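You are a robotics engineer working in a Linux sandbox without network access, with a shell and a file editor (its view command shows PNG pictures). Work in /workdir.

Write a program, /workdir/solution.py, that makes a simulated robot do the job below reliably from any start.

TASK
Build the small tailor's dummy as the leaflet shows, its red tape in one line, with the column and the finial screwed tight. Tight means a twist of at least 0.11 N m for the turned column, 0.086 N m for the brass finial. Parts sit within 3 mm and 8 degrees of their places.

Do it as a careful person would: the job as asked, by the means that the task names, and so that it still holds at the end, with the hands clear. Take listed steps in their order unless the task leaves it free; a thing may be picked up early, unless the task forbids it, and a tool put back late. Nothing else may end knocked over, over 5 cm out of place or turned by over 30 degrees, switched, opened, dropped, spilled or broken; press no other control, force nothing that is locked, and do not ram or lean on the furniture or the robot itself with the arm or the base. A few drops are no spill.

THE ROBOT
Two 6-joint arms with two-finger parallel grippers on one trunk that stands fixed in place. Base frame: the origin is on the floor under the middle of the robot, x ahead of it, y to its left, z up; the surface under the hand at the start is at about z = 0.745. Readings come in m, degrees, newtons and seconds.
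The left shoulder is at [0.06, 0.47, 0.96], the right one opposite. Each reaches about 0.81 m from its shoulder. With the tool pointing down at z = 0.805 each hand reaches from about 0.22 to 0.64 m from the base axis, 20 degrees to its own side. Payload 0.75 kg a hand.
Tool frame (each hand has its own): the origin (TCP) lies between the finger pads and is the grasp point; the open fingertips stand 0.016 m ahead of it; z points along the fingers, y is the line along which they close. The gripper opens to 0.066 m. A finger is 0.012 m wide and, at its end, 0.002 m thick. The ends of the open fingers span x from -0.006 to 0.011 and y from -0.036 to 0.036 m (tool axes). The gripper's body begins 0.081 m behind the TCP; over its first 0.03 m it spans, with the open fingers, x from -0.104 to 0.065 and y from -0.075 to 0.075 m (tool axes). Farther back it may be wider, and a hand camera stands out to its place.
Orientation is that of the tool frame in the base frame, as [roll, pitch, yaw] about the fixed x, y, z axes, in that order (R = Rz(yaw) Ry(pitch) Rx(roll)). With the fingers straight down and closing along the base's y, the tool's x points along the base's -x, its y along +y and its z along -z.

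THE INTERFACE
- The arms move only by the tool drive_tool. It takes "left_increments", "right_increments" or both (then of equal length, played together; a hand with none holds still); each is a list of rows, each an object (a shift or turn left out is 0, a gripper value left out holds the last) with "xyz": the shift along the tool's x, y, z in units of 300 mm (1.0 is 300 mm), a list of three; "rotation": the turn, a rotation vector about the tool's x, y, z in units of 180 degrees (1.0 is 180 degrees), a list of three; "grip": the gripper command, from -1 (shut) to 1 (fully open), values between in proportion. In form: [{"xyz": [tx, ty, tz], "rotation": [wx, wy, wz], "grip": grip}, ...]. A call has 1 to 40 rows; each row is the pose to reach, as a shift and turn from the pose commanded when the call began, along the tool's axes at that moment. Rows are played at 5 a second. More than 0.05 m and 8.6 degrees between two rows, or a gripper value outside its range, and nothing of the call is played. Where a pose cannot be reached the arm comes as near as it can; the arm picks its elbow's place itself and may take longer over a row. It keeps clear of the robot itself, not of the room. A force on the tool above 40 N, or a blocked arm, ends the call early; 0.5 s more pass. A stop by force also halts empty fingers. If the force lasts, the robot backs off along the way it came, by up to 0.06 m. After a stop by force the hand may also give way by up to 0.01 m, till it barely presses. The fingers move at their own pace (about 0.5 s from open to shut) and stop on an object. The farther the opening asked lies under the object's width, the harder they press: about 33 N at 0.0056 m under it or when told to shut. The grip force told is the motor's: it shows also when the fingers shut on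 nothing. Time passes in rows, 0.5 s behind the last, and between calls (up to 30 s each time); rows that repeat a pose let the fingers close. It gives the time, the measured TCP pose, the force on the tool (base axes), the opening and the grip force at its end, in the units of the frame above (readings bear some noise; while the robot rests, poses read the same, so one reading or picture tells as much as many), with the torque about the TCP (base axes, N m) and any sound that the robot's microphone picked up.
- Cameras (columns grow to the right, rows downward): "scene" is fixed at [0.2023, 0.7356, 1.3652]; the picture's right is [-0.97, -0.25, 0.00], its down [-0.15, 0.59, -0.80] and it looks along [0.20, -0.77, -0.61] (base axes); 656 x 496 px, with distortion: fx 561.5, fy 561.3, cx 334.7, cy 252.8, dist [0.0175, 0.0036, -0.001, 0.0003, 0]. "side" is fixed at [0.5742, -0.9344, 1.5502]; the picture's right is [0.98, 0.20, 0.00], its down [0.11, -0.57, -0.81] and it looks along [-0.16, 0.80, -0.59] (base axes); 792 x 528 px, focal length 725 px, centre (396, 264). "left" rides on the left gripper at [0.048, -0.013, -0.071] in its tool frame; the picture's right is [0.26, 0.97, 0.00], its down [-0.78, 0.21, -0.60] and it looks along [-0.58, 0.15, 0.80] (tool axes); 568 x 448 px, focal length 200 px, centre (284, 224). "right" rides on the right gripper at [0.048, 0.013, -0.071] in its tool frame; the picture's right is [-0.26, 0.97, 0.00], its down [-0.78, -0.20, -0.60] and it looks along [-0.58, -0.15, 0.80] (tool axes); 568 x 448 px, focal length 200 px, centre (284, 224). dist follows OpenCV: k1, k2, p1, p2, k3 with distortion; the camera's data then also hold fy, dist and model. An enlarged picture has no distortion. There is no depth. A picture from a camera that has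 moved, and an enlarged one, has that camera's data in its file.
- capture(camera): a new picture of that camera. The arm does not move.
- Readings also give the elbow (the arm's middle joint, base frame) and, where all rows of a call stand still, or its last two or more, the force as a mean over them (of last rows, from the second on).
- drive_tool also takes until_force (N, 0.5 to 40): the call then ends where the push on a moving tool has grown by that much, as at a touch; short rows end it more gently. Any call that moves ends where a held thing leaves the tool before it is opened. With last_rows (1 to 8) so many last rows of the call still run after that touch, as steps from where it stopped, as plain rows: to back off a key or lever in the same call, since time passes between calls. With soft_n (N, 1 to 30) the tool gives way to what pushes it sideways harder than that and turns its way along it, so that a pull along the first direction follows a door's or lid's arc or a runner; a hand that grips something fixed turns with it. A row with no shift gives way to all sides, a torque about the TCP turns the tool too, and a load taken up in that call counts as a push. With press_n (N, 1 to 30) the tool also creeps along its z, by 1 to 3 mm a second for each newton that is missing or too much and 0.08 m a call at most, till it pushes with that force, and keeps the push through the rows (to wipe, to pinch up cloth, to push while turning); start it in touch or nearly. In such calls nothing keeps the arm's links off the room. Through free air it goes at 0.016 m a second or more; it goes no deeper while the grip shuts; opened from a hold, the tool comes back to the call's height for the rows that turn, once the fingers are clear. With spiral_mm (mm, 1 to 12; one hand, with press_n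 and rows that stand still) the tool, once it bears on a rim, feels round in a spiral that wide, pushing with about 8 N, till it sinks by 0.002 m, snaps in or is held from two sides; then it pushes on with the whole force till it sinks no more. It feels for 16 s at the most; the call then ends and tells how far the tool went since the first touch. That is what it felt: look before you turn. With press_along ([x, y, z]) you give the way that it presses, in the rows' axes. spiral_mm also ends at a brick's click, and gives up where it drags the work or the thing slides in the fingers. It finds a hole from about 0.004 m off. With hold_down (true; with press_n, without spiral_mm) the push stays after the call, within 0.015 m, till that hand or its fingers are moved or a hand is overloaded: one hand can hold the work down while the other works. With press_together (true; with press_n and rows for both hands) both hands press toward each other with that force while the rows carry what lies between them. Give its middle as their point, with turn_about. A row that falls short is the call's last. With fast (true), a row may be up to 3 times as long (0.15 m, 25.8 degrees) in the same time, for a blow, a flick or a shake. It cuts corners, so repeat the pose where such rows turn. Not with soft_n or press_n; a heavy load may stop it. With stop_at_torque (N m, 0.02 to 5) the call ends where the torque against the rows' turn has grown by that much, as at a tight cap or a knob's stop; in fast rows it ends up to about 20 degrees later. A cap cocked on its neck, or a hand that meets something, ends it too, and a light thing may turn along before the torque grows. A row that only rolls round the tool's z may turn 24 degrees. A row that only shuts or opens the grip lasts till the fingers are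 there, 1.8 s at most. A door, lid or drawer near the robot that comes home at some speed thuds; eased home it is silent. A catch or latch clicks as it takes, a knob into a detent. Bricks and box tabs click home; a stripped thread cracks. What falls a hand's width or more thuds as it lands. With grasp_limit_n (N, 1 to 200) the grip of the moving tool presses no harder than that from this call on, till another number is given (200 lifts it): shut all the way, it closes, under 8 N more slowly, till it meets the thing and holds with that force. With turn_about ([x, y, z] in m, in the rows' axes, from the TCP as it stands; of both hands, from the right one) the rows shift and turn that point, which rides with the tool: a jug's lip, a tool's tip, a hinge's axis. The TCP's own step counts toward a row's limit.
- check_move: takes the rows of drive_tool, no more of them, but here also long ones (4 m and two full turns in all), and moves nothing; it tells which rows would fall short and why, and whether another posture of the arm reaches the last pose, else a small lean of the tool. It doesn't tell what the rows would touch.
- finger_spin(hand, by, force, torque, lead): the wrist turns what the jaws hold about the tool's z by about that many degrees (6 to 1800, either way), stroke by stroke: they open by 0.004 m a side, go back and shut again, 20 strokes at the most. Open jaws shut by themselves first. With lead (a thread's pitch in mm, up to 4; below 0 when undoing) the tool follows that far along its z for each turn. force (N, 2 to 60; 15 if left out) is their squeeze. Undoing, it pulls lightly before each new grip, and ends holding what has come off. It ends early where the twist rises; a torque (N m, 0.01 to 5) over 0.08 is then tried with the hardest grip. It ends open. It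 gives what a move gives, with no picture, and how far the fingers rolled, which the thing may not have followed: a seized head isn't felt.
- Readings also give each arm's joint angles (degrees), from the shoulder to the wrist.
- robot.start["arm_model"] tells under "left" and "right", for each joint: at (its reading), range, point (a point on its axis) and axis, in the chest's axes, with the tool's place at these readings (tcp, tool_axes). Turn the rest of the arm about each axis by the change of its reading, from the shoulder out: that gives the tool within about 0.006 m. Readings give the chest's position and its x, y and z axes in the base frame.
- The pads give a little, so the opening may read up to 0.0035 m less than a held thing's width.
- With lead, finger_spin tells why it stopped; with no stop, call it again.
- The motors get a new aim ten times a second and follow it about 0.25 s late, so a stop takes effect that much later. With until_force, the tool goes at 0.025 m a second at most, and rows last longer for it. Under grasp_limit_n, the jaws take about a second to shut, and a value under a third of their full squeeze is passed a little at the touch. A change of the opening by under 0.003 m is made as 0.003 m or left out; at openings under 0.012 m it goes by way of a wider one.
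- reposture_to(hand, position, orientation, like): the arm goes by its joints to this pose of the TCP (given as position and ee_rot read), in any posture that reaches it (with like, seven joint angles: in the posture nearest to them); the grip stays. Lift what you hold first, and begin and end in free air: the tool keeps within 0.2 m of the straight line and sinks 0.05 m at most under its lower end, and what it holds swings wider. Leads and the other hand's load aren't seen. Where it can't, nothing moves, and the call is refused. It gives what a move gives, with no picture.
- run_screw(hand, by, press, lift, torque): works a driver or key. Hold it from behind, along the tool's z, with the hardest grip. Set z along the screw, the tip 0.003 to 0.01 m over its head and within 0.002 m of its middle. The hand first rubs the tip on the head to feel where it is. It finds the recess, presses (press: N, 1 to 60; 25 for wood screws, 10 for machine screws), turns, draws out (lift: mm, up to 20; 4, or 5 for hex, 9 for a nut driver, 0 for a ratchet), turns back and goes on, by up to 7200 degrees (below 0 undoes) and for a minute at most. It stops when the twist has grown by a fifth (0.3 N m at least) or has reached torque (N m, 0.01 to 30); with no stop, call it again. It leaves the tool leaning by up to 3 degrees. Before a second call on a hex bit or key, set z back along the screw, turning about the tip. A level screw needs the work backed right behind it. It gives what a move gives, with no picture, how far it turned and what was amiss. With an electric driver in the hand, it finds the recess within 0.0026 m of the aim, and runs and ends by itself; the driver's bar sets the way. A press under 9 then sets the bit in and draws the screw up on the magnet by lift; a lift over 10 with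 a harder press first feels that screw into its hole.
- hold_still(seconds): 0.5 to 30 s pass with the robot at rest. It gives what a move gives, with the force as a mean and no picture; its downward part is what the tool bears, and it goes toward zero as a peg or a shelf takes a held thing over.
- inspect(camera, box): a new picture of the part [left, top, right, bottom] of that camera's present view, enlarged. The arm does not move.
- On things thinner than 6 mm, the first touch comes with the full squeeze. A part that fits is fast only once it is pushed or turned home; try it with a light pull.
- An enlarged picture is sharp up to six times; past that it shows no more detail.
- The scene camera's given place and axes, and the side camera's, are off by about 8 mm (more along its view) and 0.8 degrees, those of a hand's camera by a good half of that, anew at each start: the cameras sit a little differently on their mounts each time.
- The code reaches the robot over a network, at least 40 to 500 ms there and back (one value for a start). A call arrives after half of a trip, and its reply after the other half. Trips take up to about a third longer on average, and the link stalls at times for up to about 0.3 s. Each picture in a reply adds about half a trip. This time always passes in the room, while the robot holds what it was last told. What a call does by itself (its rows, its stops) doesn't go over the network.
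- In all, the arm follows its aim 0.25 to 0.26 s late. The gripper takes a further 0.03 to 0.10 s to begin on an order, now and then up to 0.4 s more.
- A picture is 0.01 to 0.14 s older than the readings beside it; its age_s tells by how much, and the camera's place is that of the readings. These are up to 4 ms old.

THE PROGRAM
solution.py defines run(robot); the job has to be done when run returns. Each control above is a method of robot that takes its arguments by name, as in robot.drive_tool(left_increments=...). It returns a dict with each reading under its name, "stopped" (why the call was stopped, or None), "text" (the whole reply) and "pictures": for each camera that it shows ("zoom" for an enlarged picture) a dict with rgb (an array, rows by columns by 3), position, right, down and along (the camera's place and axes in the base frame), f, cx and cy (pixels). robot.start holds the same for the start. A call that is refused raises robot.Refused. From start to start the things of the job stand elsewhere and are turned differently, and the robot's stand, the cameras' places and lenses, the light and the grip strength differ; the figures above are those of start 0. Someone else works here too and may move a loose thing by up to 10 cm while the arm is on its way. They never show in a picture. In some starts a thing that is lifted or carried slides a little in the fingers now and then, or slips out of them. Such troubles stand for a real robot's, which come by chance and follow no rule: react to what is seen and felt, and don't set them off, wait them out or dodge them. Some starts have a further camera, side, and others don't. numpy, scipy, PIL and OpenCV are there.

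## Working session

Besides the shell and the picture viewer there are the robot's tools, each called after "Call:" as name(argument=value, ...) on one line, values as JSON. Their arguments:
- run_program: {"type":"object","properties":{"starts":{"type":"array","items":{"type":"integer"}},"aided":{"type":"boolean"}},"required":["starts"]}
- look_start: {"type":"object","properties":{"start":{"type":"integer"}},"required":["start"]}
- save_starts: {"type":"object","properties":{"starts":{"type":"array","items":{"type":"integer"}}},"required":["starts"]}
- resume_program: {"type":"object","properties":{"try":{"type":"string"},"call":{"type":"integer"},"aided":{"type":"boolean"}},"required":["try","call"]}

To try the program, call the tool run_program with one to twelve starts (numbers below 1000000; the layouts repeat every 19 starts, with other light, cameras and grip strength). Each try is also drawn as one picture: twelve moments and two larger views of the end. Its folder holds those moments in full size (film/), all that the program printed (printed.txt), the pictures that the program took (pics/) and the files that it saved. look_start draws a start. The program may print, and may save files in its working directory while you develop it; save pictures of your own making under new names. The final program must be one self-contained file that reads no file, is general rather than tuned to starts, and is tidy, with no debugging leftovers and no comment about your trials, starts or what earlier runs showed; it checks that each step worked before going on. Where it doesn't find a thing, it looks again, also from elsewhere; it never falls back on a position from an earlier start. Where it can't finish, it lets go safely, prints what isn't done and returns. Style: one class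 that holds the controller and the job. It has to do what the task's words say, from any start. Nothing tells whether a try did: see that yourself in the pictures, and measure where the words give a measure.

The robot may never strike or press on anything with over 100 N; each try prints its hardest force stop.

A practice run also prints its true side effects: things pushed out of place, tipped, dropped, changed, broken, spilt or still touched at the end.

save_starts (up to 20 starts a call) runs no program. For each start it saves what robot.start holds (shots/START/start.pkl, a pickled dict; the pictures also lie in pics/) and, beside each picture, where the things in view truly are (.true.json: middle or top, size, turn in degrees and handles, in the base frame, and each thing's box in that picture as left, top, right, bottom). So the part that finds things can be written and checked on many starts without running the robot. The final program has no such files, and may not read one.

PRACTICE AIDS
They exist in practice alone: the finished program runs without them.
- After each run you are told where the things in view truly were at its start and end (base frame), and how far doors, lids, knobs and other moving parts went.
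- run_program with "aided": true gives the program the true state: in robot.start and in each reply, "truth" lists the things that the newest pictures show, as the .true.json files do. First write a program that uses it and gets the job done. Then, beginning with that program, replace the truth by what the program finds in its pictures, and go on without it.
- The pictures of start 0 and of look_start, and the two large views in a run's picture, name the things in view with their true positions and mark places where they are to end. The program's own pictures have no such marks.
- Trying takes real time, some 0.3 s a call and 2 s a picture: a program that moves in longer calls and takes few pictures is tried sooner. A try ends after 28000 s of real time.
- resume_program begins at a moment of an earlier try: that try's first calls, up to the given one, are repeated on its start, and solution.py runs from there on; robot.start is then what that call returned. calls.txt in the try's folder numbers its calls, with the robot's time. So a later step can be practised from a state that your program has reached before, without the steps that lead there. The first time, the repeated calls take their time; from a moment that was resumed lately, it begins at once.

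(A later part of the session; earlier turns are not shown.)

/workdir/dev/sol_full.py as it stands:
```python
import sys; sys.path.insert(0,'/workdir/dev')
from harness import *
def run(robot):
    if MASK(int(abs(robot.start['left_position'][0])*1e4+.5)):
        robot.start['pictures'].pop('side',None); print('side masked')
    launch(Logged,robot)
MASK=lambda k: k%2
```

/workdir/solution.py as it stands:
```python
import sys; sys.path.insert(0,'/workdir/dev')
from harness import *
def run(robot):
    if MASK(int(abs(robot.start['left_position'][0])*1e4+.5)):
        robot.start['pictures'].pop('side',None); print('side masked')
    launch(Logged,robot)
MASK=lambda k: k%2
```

```bash
cd /workdir && export OMP_NUM_THREADS=1 OPENBLAS_NUM_THREADS=1 && (python3 dev/dry.py 0 1 2 3 4 5 6 7 8 9 > /tmp/d1.txt 2>&1 & python3 dev/dry.py 10 11 12 13 14 15 16 17 18 > /tmp/d2.txt 2>&1; wait); cat /tmp/d1.txt /tmp/d2.txt | grep -v "^The dummy" | cut -c1-220; cp dev/sol_full.py solution.py
```

```text
0 6s sim 657 col:r15>(27,0) nec:r-15>(29,-6) fin:l-15>(43,14) col:l0 col:l-15 hip:l15 wai:l0 che:r-30 sho:l0 nec:l0 dis:l0 fin:l0
1 4s sim 664 [y0.8] foo:l-15>(33,12) col:r-30>(27,2) hip:l42>(43,34) col:l0 col:l0 hip:l0 wai:l0 che:r-30 sho:l-15 nec:l0 dis:l-30 fin:l0
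2 5s sim 676 [y1.0] foo:l0>(37,16) col:r30>(31,4) nec:r15>(27,10) col:l0 col:l0 hip:r-42 wai:l0 che:l-30 sho:l0 nec:l0 dis:l-15 fin:l0
3 4s sim 693 col:l-15>(32,1) col:l-30>(29,4) nec:l-42>(43,14) col:l0 col:l0 hip:l-15 wai:l0 che:l-30 sho:l0 nec:l15 dis:l15 fin:l0
4 6s sim 745 col:l0>(27,16) fin:l0>(35,6) [y0.7] foo:l-30>(39,18) col:r-30>(27,4) hip:r-15>(45,4) che:r0>(37,-1) col:l0 col:l0 hip:l-15 wai:l0 che:l-15 sho:l0 nec:l0 dis:l0 fin:l0
5 4s sim 610 col:l15>(37,32) col:l0 col:l-15 hip:r-30 wai:l0 che:l-15 sho:l0 nec:l0 dis:l0 fin:l0
6 5s sim 707 [y1.0] foo:l0>(35,14) col:r15>(27,2) hip:r0>(37,-1) fin:l0>(27,22) col:l0 col:l0 hip:l15 wai:l0 che:r-42 sho:l0 nec:r-42 dis:l0 fin:l0
7 5s sim 728 col:l0>(33,27) [y0.6] foo:l-30>(37,16) col:l15>(49,22) che:r-15>(27,0) fin:l30>(37,56) col:l0 col:l0 hip:r-42 wai:l0 che:l0 sho:l0 nec:l30 dis:l0 fin:l0
8 4s sim 637 col:l15>(47,18) col:l0 col:l0 hip:l-30 wai:l0 che:l0 sho:l0 nec:l0 dis:l30 fin:l0
9 4s sim 678 col:l15>(29,8) col:l0>(31,4) col:l-15>(30,4) col:l0 col:l0 hip:l-30 wai:l0 che:l-15 sho:l0 nec:l30 dis:l0 fin:l0
10 5s sim 714 col:l0>(35,30) fin:l0>(49,26) [y0.6] foo:l-30>(39,18) col:l15>(29,12) che:r-15>(45,4) col:l0 col:l0 hip:l0 wai:l0 che:l-15 sho:l0 nec:l0 dis:l0 fin:l0
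11 4s sim 674 [y1.0] foo:l0>(33,21) col:l15>(51,26) fin:l0>(31,6) col:l0 col:l0 hip:l0 wai:l0 che:l-30 sho:l0 nec:l-30 dis:l-15 fin:l0
12 4s sim 680 col:l-30>(41,12) hip:r15>(27,10) col:l0 col:l0 hip:l0 wai:l0 che:l15 sho:l0 nec:l0 dis:l15 fin:l0
13 4s sim 680 col:r-30>(29,4) col:l0>(46,28) col:l-42>(45,26) col:l0 col:l0 hip:r-42 wai:l0 che:l0 sho:l0 nec:l15 dis:l0 fin:l0
14 5s sim 688 col:r15>(27,2) dis:l0>(27,22) [y0.9] foo:r-30>(33,12) col:l0 col:l0 hip:r-30 wai:l0 che:r-30 sho:l-15 nec:l-30 dis:l0 fin:l0
15 5s sim 668 [y1.0] foo:l0>(30,22) col:l15>(47,24) fin:l0>(27,4) col:l0 col:l0 hip:l42 wai:l0 che:l0 sho:l0 nec:l0 dis:l15 fin:l0
16 5s sim 683 col:l0>(39,10) [y1.0] foo:l0>(33,21) col:l-30>(45,16) che:l-54>(49,26) col:l0 col:l0 hip:l0 wai:l0 che:l0 sho:l-15 nec:l30 NOWATCH dis:l0 fin:l0
17 5s sim 647 col:l30>(45,16) nec:l-30>(49,22) fin:l-15>(43,34) col:l0 col:l-15 hip:r-30 wai:l0 che:r-30 sho:l-15 nec:l0 dis:l0 fin:l0
18 4s sim 656 [y1.0] foo:l0>(35,20) col:r15>(31,4) col:l0 col:l0 hip:l-30 wai:l0 che:l0 sho:l0 nec:l0 dis:l30 fin:l0
```

Call:
run_program(starts=[112,113,114,115,116,117,118,126,145,119,120,121], aided=true)

```text
start 112: the program ran to its end; ended at 1980 s after 1322 calls; force stops 0; side effects: none; picture: runs/040_start112/film.png
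truly, at the start (base frame, m): dummy foot middle [0.309, 0.126, 0.76], turned -157.0 degrees; brass collar middle [0.598, 0.279, 0.75], turned 38.0 degrees; hip block middle [0.526, -0.088, 0.772], turned -94.0 degrees; waist block middle [0.398, 0.269, 0.77], turned 155.0 degrees; chest block middle [0.329, -0.161, 0.768], turned 155.0 degrees; shoulder block middle [0.654, 0.374, 0.771], turned -88.0 degrees; neck block middle [0.499, -0.002, 0.764], turned 59.0 degrees; neck disc middle [0.515, 0.327, 0.75], turned 111.0 degrees; turned column middle [0.475, 0.16, 0.761], turned 77.0 degrees; brass finial middle [0.549, 0.13, 0.759], turned -102.0 degrees
truly, at the end (base frame, m): dummy foot middle [0.308, 0.126, 0.76], turned -157.0 degrees; brass collar middle [0.308, 0.126, 0.827], turned 9.0 degrees; hip block middle [0.309, 0.126, 0.86], turned -120.0 degrees; waist block middle [0.309, 0.127, 0.902], turned -120.0 degrees; chest block middle [0.306, 0.129, 0.941], turned -120.0 degrees; shoulder block middle [0.306, 0.128, 0.981], turned -120.0 degrees; neck block middle [0.308, 0.127, 1.016], turned -121.0 degrees; neck disc middle [0.308, 0.127, 1.024], turned 75.0 degrees; turned column middle [0.308, 0.126, 0.808], turned -112.0 degrees; brass finial middle [0.308, 0.127, 1.044], turned 175.0 degrees; new rubber middle [0.394, -0.84, 0.765], turned -90.0 degrees; wooden rest middle [0.394, -0.84, 0.753], turned -90.0 degrees
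side masked
[146 t156] survey foot(-4.1,3,-0.1,0,0) column(-4.5,3.5,-0.2,0.4,0.4) collar(-5.5,4.3,0,0,0) hip(-2.6,5.3,0.5,0.1,0) waist(-5.1,3.8,-0,0.7,0) chest(-2,4.5,0.5,-0.1,0) shoulder?* neck(-2.6,4.7,0,1.2,0)* disc(-5.2,4,-0.3,0,0) finial(-3.7,5,0.5,0,0) leaflet (-7,2,1) cpu 44
The dummy is built.
[1322 t1975] end cpu 179 hip -120 wai -120 che -120 sho -120 nec -121

start 113: the program ran to its end; ended at 1514 s after 976 calls; force stops 0; side effects: none; picture: runs/040_start113/film.png
truly, at the start (base frame, m): dummy foot middle [0.379, 0.229, 0.76], turned -10.0 degrees; brass collar middle [0.394, 0.429, 0.75], turned 172.0 degrees; hip block middle [0.501, -0.035, 0.772], turned 128.0 degrees; waist block middle [0.503, 0.364, 0.77], turned -22.0 degrees; chest block middle [0.507, 0.136, 0.768], turned -93.0 degrees; shoulder block middle [0.477, 0.508, 0.771], turned 17.0 degrees; neck block middle [0.256, 0.341, 0.764], turned -73.0 degrees; neck disc middle [0.205, 0.553, 0.75], turned 110.0 degrees; turned column middle [0.34, -0.074, 0.761], turned -101.0 degrees; brass finial middle [0.278, 0.104, 0.759], turned -126.0 degrees; leaflet middle [0.703, 0.273, 0.878], turned -95.0 degrees
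truly, at the end (base frame, m): dummy foot middle [0.365, 0.221, 0.76], turned -9.0 degrees; brass collar middle [0.365, 0.221, 0.827], turned 150.0 degrees; hip block middle [0.367, 0.22, 0.86], turned -115.0 degrees; waist block middle [0.367, 0.22, 0.902], turned -115.0 degrees; chest block middle [0.364, 0.222, 0.941], turned -115.0 degrees; shoulder block middle [0.365, 0.222, 0.981], turned -115.0 degrees; neck block middle [0.367, 0.221, 1.016], turned -116.0 degrees; neck disc middle [0.368, 0.221, 1.024], turned -54.0 degrees; turned column middle [0.365, 0.221, 0.808], turned 69.0 degrees; brass finial middle [0.367, 0.221, 1.044], turned -164.0 degrees; new rubber middle [0.344, -0.74, 0.765], turned -90.0 degrees; wooden rest middle [0.344, -0.74, 0.753], turned -90.0 degrees; clamp bar middle [0.44, -0.74, 0.751], turned -87.0 degrees; leaflet middle [0.703, 0.273, 0.878], turned -95.0 degrees
side masked
[108 t121] survey collar(1,-4.4,0,0,0.1) waist(0.1,-4.2,-0,-0.6,0) neck(0.2,-2.7,-0,-3.3,0)* leaflet (-2,-1,-1) cpu 22
The dummy is built.
[976 t1512] end cpu 74 hip -115 wai -115 che -115 sho -115 nec -116

start 114: the program ran to its end; ended at 1363 s after 1119 calls; force stops 0; side effects: none; picture: runs/040_start114/film.png
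truly, at the start (base frame, m): dummy foot middle [0.315, 0.116, 0.76], turned -161.0 degrees; brass collar middle [0.348, -0.06, 0.75], turned -157.0 degrees; hip block middle [0.524, 0.104, 0.772], turned 91.0 degrees; waist block middle [0.582, 0.282, 0.77], turned 42.0 degrees; chest block middle [0.441, -0.068, 0.768], turned -179.0 degrees; shoulder block middle [0.437, 0.257, 0.771], turned -163.0 degrees; neck block middle [0.588, -0.198, 0.764], turned 20.0 degrees; neck disc middle [0.331, 0.334, 0.75], turned 170.0 degrees; turned column middle [0.331, -0.236, 0.761], turned 11.0 degrees; brass finial middle [0.448, 0.019, 0.759], turned -146.0 degrees; leaflet middle [0.744, 0.104, 0.878], turned -91.0 degrees
truly, at the end (base frame, m): dummy foot middle [0.315, 0.117, 0.76], turned -161.0 degrees; brass collar middle [0.315, 0.117, 0.827], turned 174.0 degrees; hip block middle [0.316, 0.116, 0.86], turned -117.0 degrees; waist block middle [0.316, 0.117, 0.902], turned -117.0 degrees; chest block middle [0.314, 0.118, 0.941], turned -117.0 degrees; shoulder block middle [0.315, 0.118, 0.981], turned -117.0 degrees; neck block middle [0.317, 0.117, 1.016], turned -118.0 degrees; neck disc middle [0.317, 0.117, 1.024], turned 142.0 degrees; brass finial middle [0.317, 0.117, 1.044], turned 137.0 degrees; new rubber middle [0.394, -0.84, 0.765], turned -90.0 degrees; wooden rest middle [0.394, -0.84, 0.753], turned -90.0 degrees; clamp bar middle [0.49, -0.84, 0.751], turned -87.0 degrees
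side masked
[78 t66] survey column(0.8,-6.5,-5,-6.8,5.7) neck(0.4,1.3,0,-8.3,0)* leaflet (-3,-6,-0) cpu 17
[486 t557] forget neck(-58.3,-78,-0,9.8,0) keep_track
[856 t1038] recover Trouble('the right arm was stopped: out of reach') move_joints:1184 < travel:1310 < go:1313 < steady:1997 < screw:2036
Trouble with 9 parts fitted: the right arm was stopped: out of reach.
The dummy is built.
[1119 t1362] end cpu 84 hip -117 wai -117 che -117 sho -117 nec -118

start 115: the program ran to its end; ended at 1400 s after 1045 calls; force stops 0; side effects: none; picture: runs/040_start115/film.png
truly, at the start (base frame, m): dummy foot middle [0.43, 0.02, 0.76], turned 121.0 degrees; brass collar middle [0.452, 0.192, 0.75], turned 172.0 degrees; hip block middle [0.584, 0.027, 0.772], turned 89.0 degrees; waist block middle [0.54, 0.286, 0.77], turned -161.0 degrees; chest block middle [0.325, -0.157, 0.768], turned 159.0 degrees; shoulder block middle [0.661, 0.39, 0.771], turned -141.0 degrees; neck block middle [0.521, 0.172, 0.764], turned -78.0 degrees; neck disc middle [0.613, 0.157, 0.75], turned 43.0 degrees; turned column middle [0.498, -0.212, 0.761], turned 148.0 degrees; brass finial middle [0.394, 0.24, 0.759], turned 114.0 degrees
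truly, at the end (base frame, m): dummy foot middle [0.341, 0.122, 0.76], turned 137.0 degrees; brass collar middle [0.342, 0.122, 0.827], turned 152.0 degrees; hip block middle [0.342, 0.121, 0.86], turned -117.0 degrees; waist block middle [0.343, 0.122, 0.902], turned -117.0 degrees; chest block middle [0.34, 0.123, 0.941], turned -117.0 degrees; shoulder block middle [0.341, 0.123, 0.981], turned -118.0 degrees; neck block middle [0.343, 0.122, 1.016], turned -119.0 degrees; neck disc middle [0.343, 0.122, 1.024], turned 11.0 degrees; turned column middle [0.341, 0.122, 0.808], turned 127.0 degrees; brass finial middle [0.343, 0.122, 1.044], turned -26.0 degrees; new rubber middle [0.444, -0.84, 0.765], turned -90.0 degrees; wooden rest middle [0.444, -0.84, 0.753], turned -90.0 degrees
side masked
[92 t88] survey leaflet  cpu 21
The dummy is built.
[1045 t1397] end cpu 80 hip -117 wai -117 che -117 sho -118 nec -119

start 116: the program ran to its end; ended at 1343 s after 1102 calls; force stops 0; side effects: none; picture: runs/040_start116/film.png
truly, at the start (base frame, m): dummy foot middle [0.443, 0.101, 0.76], turned -55.0 degrees; brass collar middle [0.352, 0.286, 0.75], turned 114.0 degrees; hip block middle [0.457, -0.239, 0.772], turned 105.0 degrees; waist block middle [0.364, 0.426, 0.77], turned 113.0 degrees; chest block middle [0.345, -0.117, 0.768], turned -150.0 degrees; shoulder block middle [0.558, 0.395, 0.771], turned -73.0 degrees; neck block middle [0.538, -0.114, 0.764], turned 116.0 degrees; neck disc middle [0.444, 0.25, 0.75], turned 58.0 degrees; turned column middle [0.462, -0.067, 0.761], turned -113.0 degrees; brass finial middle [0.471, 0.335, 0.759], turned 8.0 degrees; leaflet middle [0.757, 0.074, 0.878], turned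 -92.0 degrees
truly, at the end (base frame, m): dummy foot middle [0.379, 0.161, 0.76], turned -60.0 degrees; brass collar middle [0.38, 0.161, 0.827], turned 117.0 degrees; hip block middle [0.381, 0.161, 0.86], turned -120.0 degrees; waist block middle [0.381, 0.161, 0.902], turned -120.0 degrees; chest block middle [0.378, 0.163, 0.941], turned -120.0 degrees; shoulder block middle [0.379, 0.162, 0.981], turned -120.0 degrees; neck block middle [0.381, 0.161, 1.016], turned -122.0 degrees; neck disc middle [0.38, 0.161, 1.024], turned -109.0 degrees; turned column middle [0.379, 0.161, 0.808], turned 61.0 degrees; brass finial middle [0.381, 0.161, 1.044], turned -153.0 degrees
side masked
[86 t73] survey neck(-0.5,2.2,-0,-32.2,0)* leaflet (-6,3,1) cpu 25
[495 t610] recover Trouble('the right arm was stopped: stopped in row 6 (right hand): the held thing left the tool; the commanded pose is now the measured one') move_joints:1184 < move:1200 < pick:1748 < add:2068
Trouble with 3 parts fitted: the right arm was stopped: stopped in row 6 (right hand): the held thing left the tool; the commanded pose is now the measured one.
[495 t610] forget hip(0.6,1.2,31.3,-0,0.5) put_back
The dummy is built.
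[1102 t1342] end cpu 100 hip -120 wai -120 che -120 sho -120 nec -122

start 117: the program ran to its end; ended at 1170 s after 1084 calls; force stops 0; side effects: none; picture: runs/040_start117/film.png
truly, at the start (base frame, m): dummy foot middle [0.306, 0.234, 0.76], turned 102.0 degrees; brass collar middle [0.51, 0.273, 0.75], turned -149.0 degrees; hip block middle [0.556, 0.145, 0.772], turned 2.0 degrees; waist block middle [0.501, 0.402, 0.77], turned 151.0 degrees; chest block middle [0.344, -0.105, 0.768], turned -87.0 degrees; shoulder block middle [0.516, 0.553, 0.771], turned -69.0 degrees; neck block middle [0.541, -0.017, 0.764], turned 177.0 degrees; neck disc middle [0.366, 0.108, 0.75], turned 4.0 degrees; turned column middle [0.473, 0.044, 0.761], turned 18.0 degrees; brass finial middle [0.414, 0.482, 0.759], turned 141.0 degrees; leaflet middle [0.732, 0.203, 0.878], turned -86.0 degrees
truly, at the end (base frame, m): dummy foot middle [0.305, 0.234, 0.76], turned 102.0 degrees; brass collar middle [0.305, 0.234, 0.827], turned -160.0 degrees; hip block middle [0.306, 0.234, 0.86], turned -111.0 degrees; waist block middle [0.306, 0.235, 0.902], turned -111.0 degrees; chest block middle [0.302, 0.237, 0.941], turned -111.0 degrees; shoulder block middle [0.303, 0.237, 0.981], turned -111.0 degrees; neck block middle [0.305, 0.236, 1.016], turned -112.0 degrees; neck disc middle [0.305, 0.236, 1.024], turned 119.0 degrees; turned column middle [0.305, 0.234, 0.808], turned -170.0 degrees; brass finial middle [0.304, 0.236, 1.044], turned 28.0 degrees; new rubber middle [0.394, -0.74, 0.765], turned -90.0 degrees; wooden rest middle [0.394, -0.74, 0.753], turned -90.0 degrees; clamp bar middle [0.49, -0.74, 0.751], turned -87.0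 degrees
[86 t67] survey foot(2.6,-4.1,-0.1,0,0) column(0.9,-6.5,-0.5,-0.1,1) collar(3.3,-6.9,0,0,0.2) hip(2.2,-6.2,0.5,-0.5,0) waist(3.6,-5.3,0,-0.2,0)* chest(0.9,-4.2,0.5,-0,0)* shoulder(4.5,-6.4,0.5,0.2,0.1) neck(0.9,-6.7,-0,-0.8,0) disc(1.7,-4.9,-0.3,0,0) finial(4,-5.8,0.5,0,0) leaflet (-1,-6,-1) cpu 19
The dummy is built.
[1084 t1169] end cpu 91 hip -111 wai -111 che -111 sho -111 nec -112

start 118: the program ran to its end; ended at 1417 s after 1137 calls; force stops 0; side effects: none; picture: runs/040_start118/film.png
truly, at the start (base frame, m): dummy foot middle [0.56, 0.078, 0.76], turned -143.0 degrees; brass collar middle [0.314, 0.168, 0.75], turned 79.0 degrees; hip block middle [0.575, -0.285, 0.772], turned -174.0 degrees; waist block middle [0.446, 0.512, 0.77], turned -21.0 degrees; chest block middle [0.411, -0.221, 0.768], turned -109.0 degrees; shoulder block middle [0.62, 0.362, 0.771], turned 104.0 degrees; neck block middle [0.294, -0.032, 0.764], turned 93.0 degrees; neck disc middle [0.485, 0.317, 0.75], turned -144.0 degrees; turned column middle [0.527, -0.097, 0.761], turned -112.0 degrees; brass finial middle [0.436, 0.066, 0.759], turned 92.0 degrees
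truly, at the end (base frame, m): dummy foot middle [0.421, 0.161, 0.76], turned -142.0 degrees; brass collar middle [0.421, 0.162, 0.827], turned -76.0 degrees; hip block middle [0.421, 0.161, 0.86], turned -123.0 degrees; waist block middle [0.421, 0.161, 0.902], turned -123.0 degrees; chest block middle [0.418, 0.163, 0.941], turned -123.0 degrees; shoulder block middle [0.418, 0.163, 0.981], turned -124.0 degrees; neck block middle [0.42, 0.161, 1.016], turned -124.0 degrees; neck disc middle [0.42, 0.161, 1.024], turned 122.0 degrees; turned column middle [0.421, 0.161, 0.808], turned -74.0 degrees; brass finial middle [0.42, 0.161, 1.044], turned -126.0 degrees; new rubber middle [0.444, -0.84, 0.765], turned -90.0 degrees; wooden rest middle [0.444, -0.84, 0.753], turned -90.0 degrees
side masked
[76 t67] survey foot(-0.3,5.2,-0.1,0,0) column(0.5,4.6,-0.2,0.6,0.1) collar(-1.1,5,0,0,0.1) hip(2,4.6,0.5,-0.1,0) waist(-2.5,5.7,-0,0.6,0) shoulder(-1.3,6.1,0.5,-0,0) neck(-0,3.6,-0,-2.9,0)* disc(-1.8,5.9,-0.3,0,0) finial(-0.2,4.7,0.5,0,0) leaflet (-4,4,-0) cpu 18
[167 t176] forget column(-1.5,7.7,-0.8,0.6,0.7) confirm
[167 t176] recover Trouble('the column is not where it was') confirm:1706 < take_hold:1737 < pick:1746 < relay:1773
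Trouble with 1 parts fitted: the column is not where it was.
[228 t257] recover Trouble('the right arm was stopped: stopped in row 6 (right hand): the held thing left the tool; the commanded pose is now the measured one') move_joints:1184 < move:1200 < pick:1748 < relay:1773 < <genexpr>:1805
Trouble with 1 parts fitted: the right arm was stopped: stopped in row 6 (right hand): the held thing left the tool; the commanded pose is now the measured one.
[228 t257] forget hip(3.1,7.9,29.3,1.2,0.5) put_back
The dummy is built.
[1137 t1417] end cpu 124 hip -123 wai -123 che -123 sho -124 nec -124

start 126: the program ran to its end; ended at 1277 s after 1093 calls; force stops 0; side effects: none; picture: runs/040_start126/film.png
truly, at the start (base frame, m): dummy foot middle [0.319, 0.247, 0.76], turned -106.0 degrees; brass collar middle [0.495, 0.303, 0.75], turned 95.0 degrees; hip block middle [0.456, -0.157, 0.772], turned -112.0 degrees; waist block middle [0.378, 0.522, 0.77], turned -73.0 degrees; chest block middle [0.331, -0.056, 0.768], turned 51.0 degrees; shoulder block middle [0.522, 0.443, 0.771], turned 24.0 degrees; neck block middle [0.353, 0.046, 0.764], turned -107.0 degrees; neck disc middle [0.473, 0.165, 0.75], turned -118.0 degrees; turned column middle [0.473, 0.071, 0.761], turned 117.0 degrees; brass finial middle [0.585, 0.213, 0.759], turned 63.0 degrees; leaflet middle [0.749, 0.175, 0.878], turned -95.0 degrees
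truly, at the end (base frame, m): dummy foot middle [0.316, 0.249, 0.76], turned -109.0 degrees; brass collar middle [0.316, 0.248, 0.827], turned 75.0 degrees; hip block middle [0.317, 0.249, 0.86], turned -111.0 degrees; waist block middle [0.317, 0.249, 0.902], turned -111.0 degrees; chest block middle [0.313, 0.25, 0.941], turned -111.0 degrees; shoulder block middle [0.314, 0.25, 0.981], turned -111.0 degrees; neck block middle [0.316, 0.249, 1.016], turned -113.0 degrees; neck disc middle [0.316, 0.249, 1.024], turned 53.0 degrees; turned column middle [0.316, 0.249, 0.808], turned -67.0 degrees; brass finial middle [0.316, 0.249, 1.044], turned -25.0 degrees; new rubber middle [0.394, -0.74, 0.765], turned -90.0 degrees; wooden rest middle [0.394, -0.74, 0.753], turned -90.0 degrees; clamp bar middle [0.49, -0.74, 0.751], turned -87.0 degrees
side masked
[95 t71] survey chest(-3.5,2.3,0.5,0.3,0)* leaflet (-3,7,-1) cpu 22
The dummy is built.
[1093 t1275] end cpu 82 hip -111 wai -111 che -111 sho -111 nec -113

start 145: the program ran to its end; ended at 1227 s after 954 calls; force stops 0; side effects: none; picture: runs/040_start145/film.png
truly, at the start (base frame, m): dummy foot middle [0.319, 0.247, 0.76], turned -106.0 degrees; brass collar middle [0.495, 0.303, 0.75], turned 95.0 degrees; hip block middle [0.456, -0.157, 0.772], turned -112.0 degrees; waist block middle [0.378, 0.522, 0.77], turned -73.0 degrees; chest block middle [0.331, -0.056, 0.768], turned 51.0 degrees; shoulder block middle [0.522, 0.443, 0.771], turned 24.0 degrees; neck block middle [0.353, 0.046, 0.764], turned -107.0 degrees; neck disc middle [0.473, 0.165, 0.75], turned -118.0 degrees; turned column middle [0.473, 0.071, 0.761], turned 117.0 degrees; brass finial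 middle [0.585, 0.214, 0.759], turned 63.0 degrees; leaflet middle [0.749, 0.175, 0.878], turned -95.0 degrees
truly, at the end (base frame, m): dummy foot middle [0.316, 0.247, 0.76], turned -108.0 degrees; brass collar middle [0.316, 0.247, 0.827], turned 71.0 degrees; hip block middle [0.317, 0.246, 0.86], turned -113.0 degrees; waist block middle [0.317, 0.246, 0.902], turned -114.0 degrees; chest block middle [0.314, 0.247, 0.941], turned -114.0 degrees; shoulder block middle [0.315, 0.247, 0.981], turned -114.0 degrees; neck block middle [0.317, 0.246, 1.016], turned -116.0 degrees; neck disc middle [0.316, 0.246, 1.024], turned 75.0 degrees; turned column middle [0.316, 0.247, 0.808], turned -69.0 degrees; brass finial middle [0.317, 0.246, 1.044], turned -28.0 degrees; new rubber middle [0.394, -0.74, 0.765], turned -90.0 degrees; wooden rest middle [0.394, -0.74, 0.753], turned -90.0 degrees; clamp bar middle [0.49, -0.74, 0.751], turned -87.0 degrees
side masked
[77 t74] survey leaflet (2,-3,2) cpu 18
The dummy is built.
[954 t1225] end cpu 73 hip -113 wai -114 che -114 sho -114 nec -116

start 119: the program ran to its end; ended at 1432 s after 1096 calls; force stops 0; side effects: none; picture: runs/040_start119/film.png
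truly, at the start (base frame, m): dummy foot middle [0.351, 0.115, 0.76], turned 154.0 degrees; brass collar middle [0.508, 0.094, 0.75], turned -78.0 degrees; hip block middle [0.371, -0.263, 0.772], turned 115.0 degrees; waist block middle [0.447, 0.267, 0.77], turned 178.0 degrees; chest block middle [0.311, -0.079, 0.768], turned -13.0 degrees; shoulder block middle [0.412, 0.411, 0.771], turned -42.0 degrees; neck block middle [0.506, 0.331, 0.764], turned 135.0 degrees; neck disc middle [0.486, 0.536, 0.75], turned -16.0 degrees; turned column middle [0.335, 0.303, 0.761], turned -144.0 degrees; brass finial middle [0.313, 0.389, 0.759], turned -142.0 degrees; leaflet middle [0.712, 0.172, 0.878], turned -91.0 degrees
truly, at the end (base frame, m): dummy foot middle [0.351, 0.115, 0.76], turned 154.0 degrees; hip block middle [0.352, 0.115, 0.86], turned -120.0 degrees; waist block middle [0.353, 0.115, 0.902], turned -120.0 degrees; chest block middle [0.35, 0.117, 0.941], turned -120.0 degrees; shoulder block middle [0.351, 0.116, 0.981], turned -120.0 degrees; neck block middle [0.353, 0.115, 1.016], turned -121.0 degrees; neck disc middle [0.353, 0.115, 1.024], turned -97.0 degrees; turned column middle [0.351, 0.115, 0.808], turned -17.0 degrees; brass finial middle [0.353, 0.115, 1.044], turned 167.0 degrees; new rubber middle [0.344, -0.79, 0.765], turned -90.0 degrees; wooden rest middle [0.344, -0.79, 0.753], turned -90.0 degrees; clamp bar middle [0.44, -0.79, 0.751], turned -87.0 degrees
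[96 t91] survey neck(3.4,-1.5,0,1.7,0)* leaflet (-1,-4,-0) cpu 23
[462 t585] recover Trouble('the left arm was stopped: stopped in row 6 (left hand): the held thing left the tool; the commanded pose is now the measured one') move_joints:1184 < travel:1310 < go:1313 < insert:1935 < add:2069
Trouble with 4 parts fitted: the left arm was stopped: stopped in row 6 (left hand): the held thing left the tool; the commanded pose is now the measured one.
[462 t585] forget waist(-5.2,-2.9,158.2,1.9,0.7) put_back
The dummy is built.
[1096 t1426] end cpu 107 hip -120 wai -120 che -120 sho -120 nec -121

start 120: the program ran to its end; ended at 1295 s after 1152 calls; force stops 0; side effects: none; picture: runs/040_start120/film.png
truly, at the start (base frame, m): dummy foot middle [0.44, 0.057, 0.76], turned -117.0 degrees; brass collar middle [0.473, 0.329, 0.75], turned 122.0 degrees; hip block middle [0.498, -0.106, 0.772], turned 72.0 degrees; waist block middle [0.375, 0.399, 0.77], turned -130.0 degrees; chest block middle [0.387, -0.164, 0.768], turned 95.0 degrees; shoulder block middle [0.482, 0.221, 0.771], turned 153.0 degrees; neck block middle [0.324, -0.31, 0.764], turned 88.0 degrees; neck disc middle [0.312, 0.264, 0.75], turned -50.0 degrees; turned column middle [0.298, -0.09, 0.761], turned -110.0 degrees; brass finial middle [0.274, 0.169, 0.759], turned -54.0 degrees
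truly, at the end (base frame, m): dummy foot middle [0.36, 0.151, 0.76], turned -120.0 degrees; brass collar middle [0.36, 0.151, 0.827], turned 111.0 degrees; hip block middle [0.361, 0.15, 0.86], turned -119.0 degrees; waist block middle [0.361, 0.15, 0.902], turned -119.0 degrees; chest block middle [0.358, 0.151, 0.941], turned -119.0 degrees; shoulder block middle [0.359, 0.151, 0.981], turned -119.0 degrees; neck block middle [0.361, 0.15, 1.016], turned -120.0 degrees; neck disc middle [0.362, 0.15, 1.024], turned 154.0 degrees; turned column middle [0.36, 0.151, 0.808], turned 54.0 degrees; brass finial middle [0.361, 0.15, 1.044], turned 147.0 degrees; new rubber middle [0.344, -0.84, 0.765], turned -90.0 degrees; wooden rest middle [0.344, -0.84, 0.753], turned -90.0 degrees; clamp bar middle [0.44, -0.84, 0.751], turned -87.0 degrees
[94 t72] survey foot(6,3.4,-0.1,0,0) column(7.8,2.7,-0.1,0.4,-0.1) collar(4.1,3.4,0,0,0) hip(7.6,3.9,0.5,0.3,0) chest(7.5,2.9,0.5,0.8,0) shoulder(5.1,3.1,0.5,0.2,0.1) neck(8.6,2.4,-0,-0.6,0)* disc(4.6,2.6,-0.3,0,0) finial(5.5,1.6,0.5,0,0) leaflet (4,13,0) cpu 23
The dummy is built.
[1152 t1292] end cpu 94 hip -119 wai -119 che -119 sho -119 nec -120

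start 121: the program ran to its end; ended at 1273 s after 1049 calls; force stops 0; side effects: none; picture: runs/040_start121/film.png
truly, at the start (base frame, m): dummy foot middle [0.493, 0.039, 0.76], turned 11.0 degrees; brass collar middle [0.369, 0.24, 0.75], turned 155.0 degrees; hip block middle [0.383, -0.145, 0.772], turned -21.0 degrees; waist block middle [0.338, 0.402, 0.77], turned 16.0 degrees; chest block middle [0.533, -0.106, 0.768], turned 105.0 degrees; shoulder block middle [0.443, 0.331, 0.771], turned 89.0 degrees; neck block middle [0.307, 0.101, 0.764], turned 94.0 degrees; neck disc middle [0.436, 0.524, 0.75], turned 93.0 degrees; turned column middle [0.494, 0.224, 0.761], turned 141.0 degrees; brass finial middle [0.197, 0.505, 0.759], turned -102.0 degrees; leaflet middle [0.696, 0.171, 0.878], turned -90.0 degrees
truly, at the end (base frame, m): dummy foot middle [0.382, 0.167, 0.76], turned -10.0 degrees; brass collar middle [0.382, 0.167, 0.827], turned 123.0 degrees; hip block middle [0.383, 0.167, 0.86], turned -122.0 degrees; waist block middle [0.383, 0.168, 0.902], turned -122.0 degrees; chest block middle [0.38, 0.17, 0.941], turned -122.0 degrees; shoulder block middle [0.38, 0.17, 0.981], turned -122.0 degrees; neck block middle [0.382, 0.169, 1.016], turned -123.0 degrees; neck disc middle [0.382, 0.169, 1.024], turned 37.0 degrees; turned column middle [0.382, 0.167, 0.808], turned -72.0 degrees; brass finial middle [0.382, 0.169, 1.044], turned -81.0 degrees; new rubber middle [0.344, -0.74, 0.765], turned -90.0 degrees; wooden rest middle [0.344, -0.74, 0.753], turned -90.0 degrees; clamp bar middle [0.44, -0.74, 0.751], turned -87.0 degrees
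side masked
[97 t76] survey foot(5.9,4.7,-0.1,0,0) column(4.7,4.4,-0.4,0.3,1.2) hip(6.8,4.2,0.5,0.6,0) chest(7,5.1,0.5,0.4,0) shoulder(3,4.7,0.5,0.1,0) neck(5.6,4.3,-0,-1.9,0)* leaflet (6,-1,1) cpu 22
The dummy is built.
[1049 t1271] end cpu 80 hip -122 wai -122 che -122 sho -122 nec -123
```

```bash
cd /workdir; grep -n "shoulder" runs/040_start112/log.txt | head -60 | cut -c1-150; echo; grep -n "watch\|found" runs/040_start112/log.txt | head -70 | cut -c1-100
```

```text
14:[14 t12]      fit 12 scene shoulder n 16 share 0.17 sur 0.3 shoulder(-252,-104,0.5,178,0)
15:[14 t12]      fit 13 scene shoulder n 14 share 0.14 sur 0.2 shoulder(-256,-104,0.5,-2,0)
16:[14 t12]      fit 14 scene shoulder n 16 share 0.17 sur 0.3 shoulder(-252,-104,0.5,178,0)
17:[14 t12]      fit 15 scene shoulder n 16 share 0.17 sur 0.3 shoulder(-252,-104,0.5,178,0)
18:[15 t12]      fit 16 scene shoulder n 24 share 0.26 sur 0.3 shoulder(-2,11,0.5,178,0)
19:[15 t12]      fit 17 scene shoulder n 59 share 0.65 sur 0.1 shoulder(-6,11,0.5,-2,0)
20:[15 t12]      fit 18 scene shoulder n 59 share 0.65 sur 0.1 shoulder(-6,11,0.5,-2,0)
21:[15 t12]      fit 19 scene shoulder n 59 share 0.65 sur 0.1 shoulder(-6,11,0.5,-2,0)
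22:[16 t12]      fit 20 scene shoulder n 8 share 0.06 sur 0.0 shoulder(-347.1,-528.5,0.5,-167,0)
23:[16 t12]      fit 21 scene shoulder n 6 share 0.04 sur 0.0 shoulder(-350.9,-529.5,0.5,13,0)
24:[16 t12]      fit 22 scene shoulder n 8 share 0.06 sur 0.0 shoulder(-347.1,-528.5,0.5,-167,0)
25:[16 t12]      fit 23 scene shoulder n 8 share 0.06 sur 0.0 shoulder(-347.1,-528.5,0.5,-167,0)
26:[17 t12]      fit 24 scene shoulder None shoulder(-158,-472.3,0.5,-122,0)
27:[17 t12]      fit 25 scene shoulder None shoulder(-160,-475.7,0.5,58,0)
28:[17 t12]      fit 26 scene shoulder None shoulder(-158,-472.3,0.5,-122,0)
29:[18 t12]      fit 27 scene shoulder n 12 share 0.10 sur 0.1 shoulder(141,-491,0.5,88,0)
30:[18 t12]      fit 28 scene shoulder n 12 share 0.10 sur 0.1 shoulder(141,-487,0.5,-92,0)
31:[18 t12]      fit 29 scene shoulder n 12 share 0.10 sur 0.1 shoulder(141,-491,0.5,88,0)
32:[18 t12]      fit 30 scene shoulder n 12 share 0.10 sur 0.1 shoulder(141,-491,0.5,88,0)
68:[38 t46]      fit 58 left shoulder n 10 share 0.09 sur 0.2 shoulder(-3,4.3,0.5,118,0)
69:[38 t46]      fit 59 left shoulder n 13 share 0.11 sur 0.3 shoulder(-5,7.7,0.5,-62,0)
70:[38 t46]      fit 60 left shoulder n 13 share 0.11 sur 0.3 shoulder(-5,7.7,0.5,-62,0)
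71:[38 t46]      fit 61 left shoulder n 13 share 0.11 sur 0.3 shoulder(-5,7.7,0.5,-62,0)
72:[39 t46]      fit 62 left shoulder None shoulder(-155.7,-418,0.5,-32,0)
73:[41 t46]      fit 63 left shoulder None shoulder(71.5,-805.9,0.5,103,0)
74:[41 t46]      fit 64 left shoulder None shoulder(70.5,-802.1,0.5,-77,0)
75:[41 t46]      fit 65 left shoulder None shoulder(71.5,-805.9,0.5,103,0)
76:[43 t46]      fit 66 scene shoulder n 28 share 0.29 sur 0.3 shoulder(-2,6,0.5,178,0)
77:[43 t46]      fit 67 scene shoulder n 58 share 0.64 sur 0.1 shoulder(-6,6,0.5,-2,0)
78:[43 t46]      fit 68 scene shoulder n 58 share 0.64 sur 0.1 shoulder(-6,6,0.5,-2,0)
79:[43 t46]      fit 69 scene shoulder n 58 share 0.64 sur 0.1 shoulder(-6,6,0.5,-2,0)
80:[44 t46]      fit 70 scene shoulder n 7 share 0.11 sur 0.6 shoulder(-262.6,-127.6,0.5,-137,0)
81:[44 t46]      fit 71 scene shoulder n 5 share 0.06 sur 0.5 shoulder(-265.4,-130.4,0.5,43,0)
82:[44 t46]      fit 72 scene shoulder n 7 share 0.11 sur 0.6 shoulder(-262.6,-127.6,0.5,-137,0)
83:[44 t46]      fit 73 scene shoulder n 7 share 0.11 sur 0.6 shoulder(-262.6,-127.6,0.5,-137,0)
84:[45 t46]      fit 74 scene shoulder n 11 share 0.09 sur 0.1 shoulder(141,-496,0.5,88,0)
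85:[45 t46]      fit 75 scene shoulder n 12 share 0.10 sur 0.1 shoulder(141,-492,0.5,-92,0)
86:[45 t46]      fit 76 scene shoulder n 12 share 0.10 sur 0.1 shoulder(141,-492,0.5,-92,0)
87:[45 t46]      fit 77 scene shoulder n 12 share 0.10 sur 0.1 shoulder(141,-492,0.5,-92,0)
88:[47 t46]      fit 78 scene shoulder n 4 share 0.05 sur 0.4 shoulder(-247.6,-130.4,0.5,133,0)
89:[47 t46]      fit 79 scene shoulder n 8 share 0.11 sur 0.5 shoulder(-250.4,-127.6,0.5,-47,0)
90:[47 t46]      fit 80 scene shoulder n 8 share 0.11 sur 0.5 shoulder(-250.4,-127.6,0.5,-47,0)
91:[47 t46]      fit 81 scene shoulder n 8 share 0.11 sur 0.5 shoulder(-250.4,-127.6,0.5,-47,0)
96:[57 t68]      fit 85 left shoulder n 15 share 0.11 sur 0.1 shoulder(-3.5,7.9,0.5,-107,0)
97:[57 t68]      fit 86 left shoulder n 19 share 0.12 sur 0.1 shoulder(-4.5,4.1,0.5,73,0)
98:[57 t68]      fit 87 left shoulder n 19 share 0.12 sur 0.1 shoulder(-4.5,4.1,0.5,73,0)
99:[57 t68]      fit 88 left shoulder n 19 share 0.12 sur 0.1 shoulder(-4.5,4.1,0.5,73,0)
100:[59 t68]      fit 89 scene shoulder n 16 share 0.18 sur 0.1 shoulder(-2,6,0.5,178,0)
101:[59 t68]      fit 90 scene shoulder n 56 share 0.61 sur 0.1 shoulder(-6,6,0.5,-2,0)
102:[59 t68]      fit 91 scene shoulder n 56 share 0.61 sur 0.1 shoulder(-6,6,0.5,-2,0)
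103:[59 t68]      fit 92 scene shoulder n 56 share 0.61 sur 0.1 shoulder(-6,6,0.5,-2,0)
104:[60 t68]      fit 93 scene shoulder n 6 share 0.09 sur 0.5 shoulder(-262.6,-127.6,0.5,-137,0)
105:[60 t68]      fit 94 scene shoulder None shoulder(-265.4,-130.4,0.5,43,0)
106:[60 t68]      fit 95 scene shoulder n 6 share 0.09 sur 0.5 shoulder(-262.6,-127.6,0.5,-137,0)
107:[60 t68]      fit 96 scene shoulder n 6 share 0.09 sur 0.5 shoulder(-262.6,-127.6,0.5,-137,0)
108:[61 t68]      fit 97 scene shoulder n 12 share 0.10 sur 0.1 shoulder(141,-496,0.5,88,0)
109:[61 t68]      fit 98 scene shoulder n 12 share 0.10 sur 0.1 shoulder(141,-492,0.5,-92,0)
110:[61 t68]      fit 99 scene shoulder n 12 share 0.10 sur 0.1 shoulder(141,-496,0.5,88,0)
111:[61 t68]      fit 100 scene shoulder n 12 share 0.10 sur 0.1 shoulder(141,-496,0.5,88,0)
116:[73 t86]      fit 104 left shoulder None shoulder(-283.5,-72.1,0.5,-107,0)

8:[12 t12] found scene foot(-10.2,10.3,-0.1,0,0) 
13:[13 t12] found scene hip(-7.2,11.8,0.5,179.9,0) 
37:[19 t12] found scene waist(-7.7,10.9,-0,0.8,0) 
41:[20 t12] found scene column(-8,9.9,-0.6,0.4,0.6) lying
46:[21 t12] found scene chest(-5,11.4,0.5,-0.4,0) 
50:[22 t12] found scene neck(-6,9.9,0,11.3,0) 
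54:[23 t12] found scene collar(-8.4,8.9,-0,0,0) 
58:[24 t12] found scene finial(-7.4,9.7,0.5,0,0) 
62:[25 t12] found scene disc(-8.1,8.8,-0.3,0,0) 
63:[31 t46] watch left True
92:[52 t68] watch left True
112:[68 t86] watch left True
138:[87 t110] watch right True
173:[108 t134] watch right True
202:[129 t156] watch right True
333:[206 t259] watch left True
365:[221 t279] watch left True
413:[236 t301] watch left True
437:[249 t323] watch right True
470:[264 t346] watch right True
500:[280 t368] watch right True
533:[298 t395] watch left True
570:[314 t418] watch left True
619:[330 t445] watch left True
641:[340 t460] watch left True
649:[343 t460] found left shoulder(-2.1,2.8,0.5,0.4,0) 
651:[343 t460] watch left False
652:[350 t478] watch right True
682:[398 t562] watch right True
852:[645 t956] watch right True
895:[703 t1040] watch left True
937:[764 t1127] watch right True
978:[818 t1204] watch left True
1017:[871 t1290] watch right True
1055:[924 t1369] watch right True
1097:[985 t1457] watch right True
1155:[1062 t1566] watch right True
```

```bash
cd /workdir && grep -n -B3 -A12 "^856 " runs/040_start114/texts.txt | cut -c1-420; grep -B12 -A25 "out of reach" runs/040_start114/log.txt | grep -v twist | cut -c1-170; echo; grep -B22 "forget column" runs/040_start118/log.txt | cut -c1-170
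```

```text
12013-right_elbow: [0.098, -0.4001, 1.2551]
12014-chest position: [-0.0, 0.0001, 0.9601]
12015-chest axes: [[1.0, 0.0, 0.0], [0.0, 1.0, 0.0], [0.0, 0.0, 1.0]]
12016:856 drive_tool {'right_increments': 26}
12017-t: 1037.6
12018-left_position: [0.3141, 0.1197, 1.0581]
12019-left_ee_rot: [177.3, 2.3, -17.9]
12020-left_ft_force: [-0.5, 1.2, 0.6]
12021-left_ft_torque: [0.0, 0.01, 0.04]
12022-left_finger_gap: 0.0402
12023-left_grip_force: 0.2
12024-left_joint angles: [52.4, 14.9, 0.0, 70.8, 3.5, 94.6, -145.2]
12025-left_elbow: [0.142, 0.363, 1.2352]
12026-right_position: [0.1982, -0.1813, 1.1941]
12027-right_ee_rot: [-178.3, 87.9, -113.8]
12028-right_ft_force: [0.1, -2.1, -0.9]
[839 t1011]      fit 307 right finial n 38 share 0.86 sur 1.2 finial(-0.3,1,0.9,0,0.1)
[840 t1011]      fit 308 scene finial n 44 share 0.83 sur 0.1 finial(-0.5,1.4,0.4,0,0.1)
[840 t1011] check_hold finial(-0.3,1.7,0.2,0,0.1) -> finial(-0.5,1.4,0.4,0,0.2) moved (0.1,0,-0.1,0.2,-0.1,-0) gap 23.4
[847 t1020] creep left 1 (-0,-0,6.5) -> (-0,-0.4,3.2) [1.9, -2.1, 2.5]
[847 t1020] misfit finial aside 0.6 above 5.5 lean 0.6 turn 0.0 finial(0.2,2.5,-0.4,0,-0.4) finial [0.314, 0.116, 1.049] yaw -31.0 tilt 1 [[1.9, -2.1, 2.5]]
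[848 t1020]      fit 309 left finial n 48 share 0.80 sur 0.5 finial(-0.1,1.2,0.2,0,-0.4)
[849 t1020]      fit 310 right finial n 35 share 0.85 sur 0.9 finial(0.1,1.1,0.6,0,-0)
[850 t1020]      fit 311 scene finial n 43 share 0.84 sur 0.1 finial(-0.1,1.4,0.1,0,-0.1)
[850 t1020] check_hold finial(0.2,2.5,-0.4,0,-0.4) -> finial(-0.1,1.3,0.1,0,-0) moved (-0.1,-0.1,0.1,0.1,0.3,-0) gap 23.4
[850 t1020] misfit finial aside 0.9 above 6.0 lean 1.0 turn 0.0 finial(-0.1,1.3,0.1,0,-0) finial [0.314, 0.117, 1.049] yaw -31.0 tilt 1 [[1.9, -2.1, 2.5]]
[852 t1031] creep left 30 (-2,-1.3,4.4) -> (1.3,0.3,3.8) [-0.4, 1.9, 0.2]
[852 t1031] misfit finial aside 1.4 above 5.4 lean 0.3 turn 0.0 finial(-0.4,2.1,0.6,0,0.3) finial [0.316, 0.117, 1.048] yaw 61.0 tilt 0 [[-0.4, 1.9, 0.2]]
[856 t1038] recover Trouble('the right arm was stopped: out of reach') move_joints:1184 < travel:1310 < go:1313 < steady:1997 < screw:2036
[866 t1056] ADD finial
[866 t1056] misfit finial aside 0.0 above 5.3 lean 0.2 turn 0.0 finial(-0.8,2,0.5,0,0.2) finial [0.315, 0.117, 1.048] yaw 62.0 tilt 0 []
[866 t1056] take left 0 finial(-0.8,2,0.5,0,0.2) finial [0.315, 0.117, 1.048] yaw 62.0 tilt 0
[871 t1064]      fit 312 left finial n 67 share 0.97 sur 0.9 finial(-0.8,2,0.5,0,0.2)
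[872 t1064]      fit 313 scene finial n 67 share 0.91 sur 0.4 finial(-0,2.1,0.6,0,0.3)
[874 t1066]      fit 314 left finial n 76 share 0.96 sur 0.2 finial(-0.2,2.2,0.6,0,0.4)
[875 t1066]      fit 315 scene finial n 47 share 0.85 sur 0.2 finial(-0.2,2.2,0.7,0,0.4)
[877 t1069] held gap 23.4 finial(-0.3,2.2,0.7,0,0.4) finial [0.315, 0.117, 1.048] yaw 62.0 tilt 0
[877 t1069] misfit finial aside 0.4 above 5.4 lean 0.4 turn 0.0 finial(-0.3,2.2,0.7,0,0.4) finial [0.315, 0.117, 1.048] yaw 62.0 tilt 0 [[1.2, -1.8, 0.3]]
[884 t1080]      fit 316 right shoulder n 59 share 0.86 sur 0.8 shoulder(-0.6,1.5,-0.3,3.7,0.3)
[885 t1080]      fit 317 scene shoulder n 120 share 0.82 sur 1.0 shoulder(-0.3,1.7,-0.4,1.8,0.4)
[886 t1080]      fit 318 right chest n 85 share 0.77 sur 0.6 chest(0.3,1.7,-0.4,0.8,0.3)
[887 t1080]      fit 319 scene chest n 101 share 0.78 sur 1.0 chest(0.4,1.6,-0.4,0.9,0.4)
[889 t1084]      fit 320 right shoulder n 54 share 0.87 sur 1.0 shoulder(-0.1,1.6,-0.3,1.2,0.4)
[890 t1084]      fit 321 scene shoulder n 125 share 0.86 sur 0.6 shoulder(-0.1,1.7,-0.3,1.3,0.4)
[891 t1084]      fit 322 right chest n 77 share 0.73 sur 0.3 chest(0.3,1.5,-0.4,0.9,0.4)
[892 t1084]      fit 323 scene chest n 100 share 0.78 sur 0.6 chest(0.3,1.5,-0.4,0.9,0.4)
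[896 t1092] creep right 1 (0,0,2) -> (-0,0.1,1.9) [-1.3, -2.0, 1.9]
[898 t1097]      fit 324 left finial n 81 share 0.90 sur 0.6 finial(-1.3,1.2,0.5,0,0.3)
[899 t1097]      fit 325 scene finial n 64 share 0.89 sur 0.5 finial(-0.3,1.8,0.8,0,0.6)
[902 t1101] regrip finial(0.5,2,-0.4,0,0.7) finial [0.315, 0.118, 1.049] yaw 63.0 tilt 0 shoulder [0.314, 0.119, 0.981] yaw -117.0 tilt 0
[902 t1101] misfit finial aside 0.1 above 5.4 lean 0.7 turn 0.0 finial(0.5,2,-0.4,0,0.7) finial [0.315, 0.118, 1.049] yaw 63.0 tilt 0 []

[127 t122] check_hold finial(-1.3,6.2,0.1,0,-0.7) -> finial(-1.2,6.5,0.2,0,-1.6) moved (-0,-0,0,-0.3,-0.1,0) gap 23.9
[129 t126] creep left 1 (-1.6,3.8,3.4) -> (-0.5,1.1,1.4) [-3.5, 2.7, 3.2]
[132 t130]      fit 77 left finial n 70 share 1.00 sur 1.2 finial(-2,7,0.5,0,0)
[133 t130]      fit 78 scene finial n 48 share 1.00 sur 0.2 finial(-1.7,6.6,0.5,0,0)
[133 t130] put done finial(-1.7,6.6,0.5,0,0) finial [0.352, 0.053, 0.759] yaw 82.0 tilt 0
[134 t130] misfit column aside 139.3 above -4.2 lean 93.1 turn 0.0 column(-0.5,7.2,-0.2,0.7,0.1) column [0.527, -0.097, 0.761] yaw -112.0 tilt 93 []
[134 t130] take left -30 foot(-1.6,7.7,-0.1,0,0.1) foot [0.56, 0.078, 0.76] yaw -143.0 tilt 0
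[138 t136]      fit 79 left foot n 84 share 0.87 sur 0.9 foot(-1.6,7.7,-0.1,0,0.1)
[139 t136]      fit 80 scene foot n 75 share 0.85 sur 0.5 foot(-2.1,7.9,-0.1,0,0.1)
[141 t138]      fit 81 left foot n 66 share 0.80 sur 0.4 foot(-1.8,7.8,-0.1,0,0.1)
[142 t138]      fit 82 scene foot n 67 share 0.86 sur 0.4 foot(-1.5,7.6,-0.1,0,0.1)
[149 t148] held gap 7.1 foot(-1.6,7.8,-0.1,0,0.1) foot [0.56, 0.078, 0.76] yaw -143.0 tilt 0
[150 t148] STOPPED stopped in row 39 (left hand): the held thing left the tool; the commanded pose is now the measured one
[151 t157] creep left 1 (0,0,0) -> (-0.4,-0.1,-0.1) [0.0, 0.2, -0.1]
[154 t160]      fit 83 left foot None foot(-21.7,17.4,-0.1,0,0)
[155 t160]      fit 84 scene foot n 68 share 0.91 sur 12.7 foot(-21.7,17.4,-0.1,0,0)
[155 t160] slid foot(-3,7.6,-0.1,0,0) foot [0.422, 0.161, 0.76] yaw -142.0 tilt 0
[156 t160] misfit column aside 251.7 above -4.3 lean 93.1 turn 0.0 column(-1,8,-0.2,0.7,0.1) column [0.527, -0.097, 0.761] yaw -112.0 tilt 93 []
[156 t160] take right -30 column(-1,8,-0.2,0.7,0.1) column [0.527, -0.097, 0.761] yaw -112.0 tilt 93
[164 t174]      fit 85 right column n 49 share 0.69 sur 0.6 column(-1,8,-0.2,0.7,0.1)
[166 t176]      fit 86 right column n 29 share 0.50 sur 0.1 column(-1.5,7.7,-0.8,0.6,0.7)
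[167 t176]      fit 87 right column n 28 share 0.54 sur 0.0 column(-1.5,7.7,-0.8,0.6,0.7)
[167 t176] forget column(-1.5,7.7,-0.8,0.6,0.7) confirm
```

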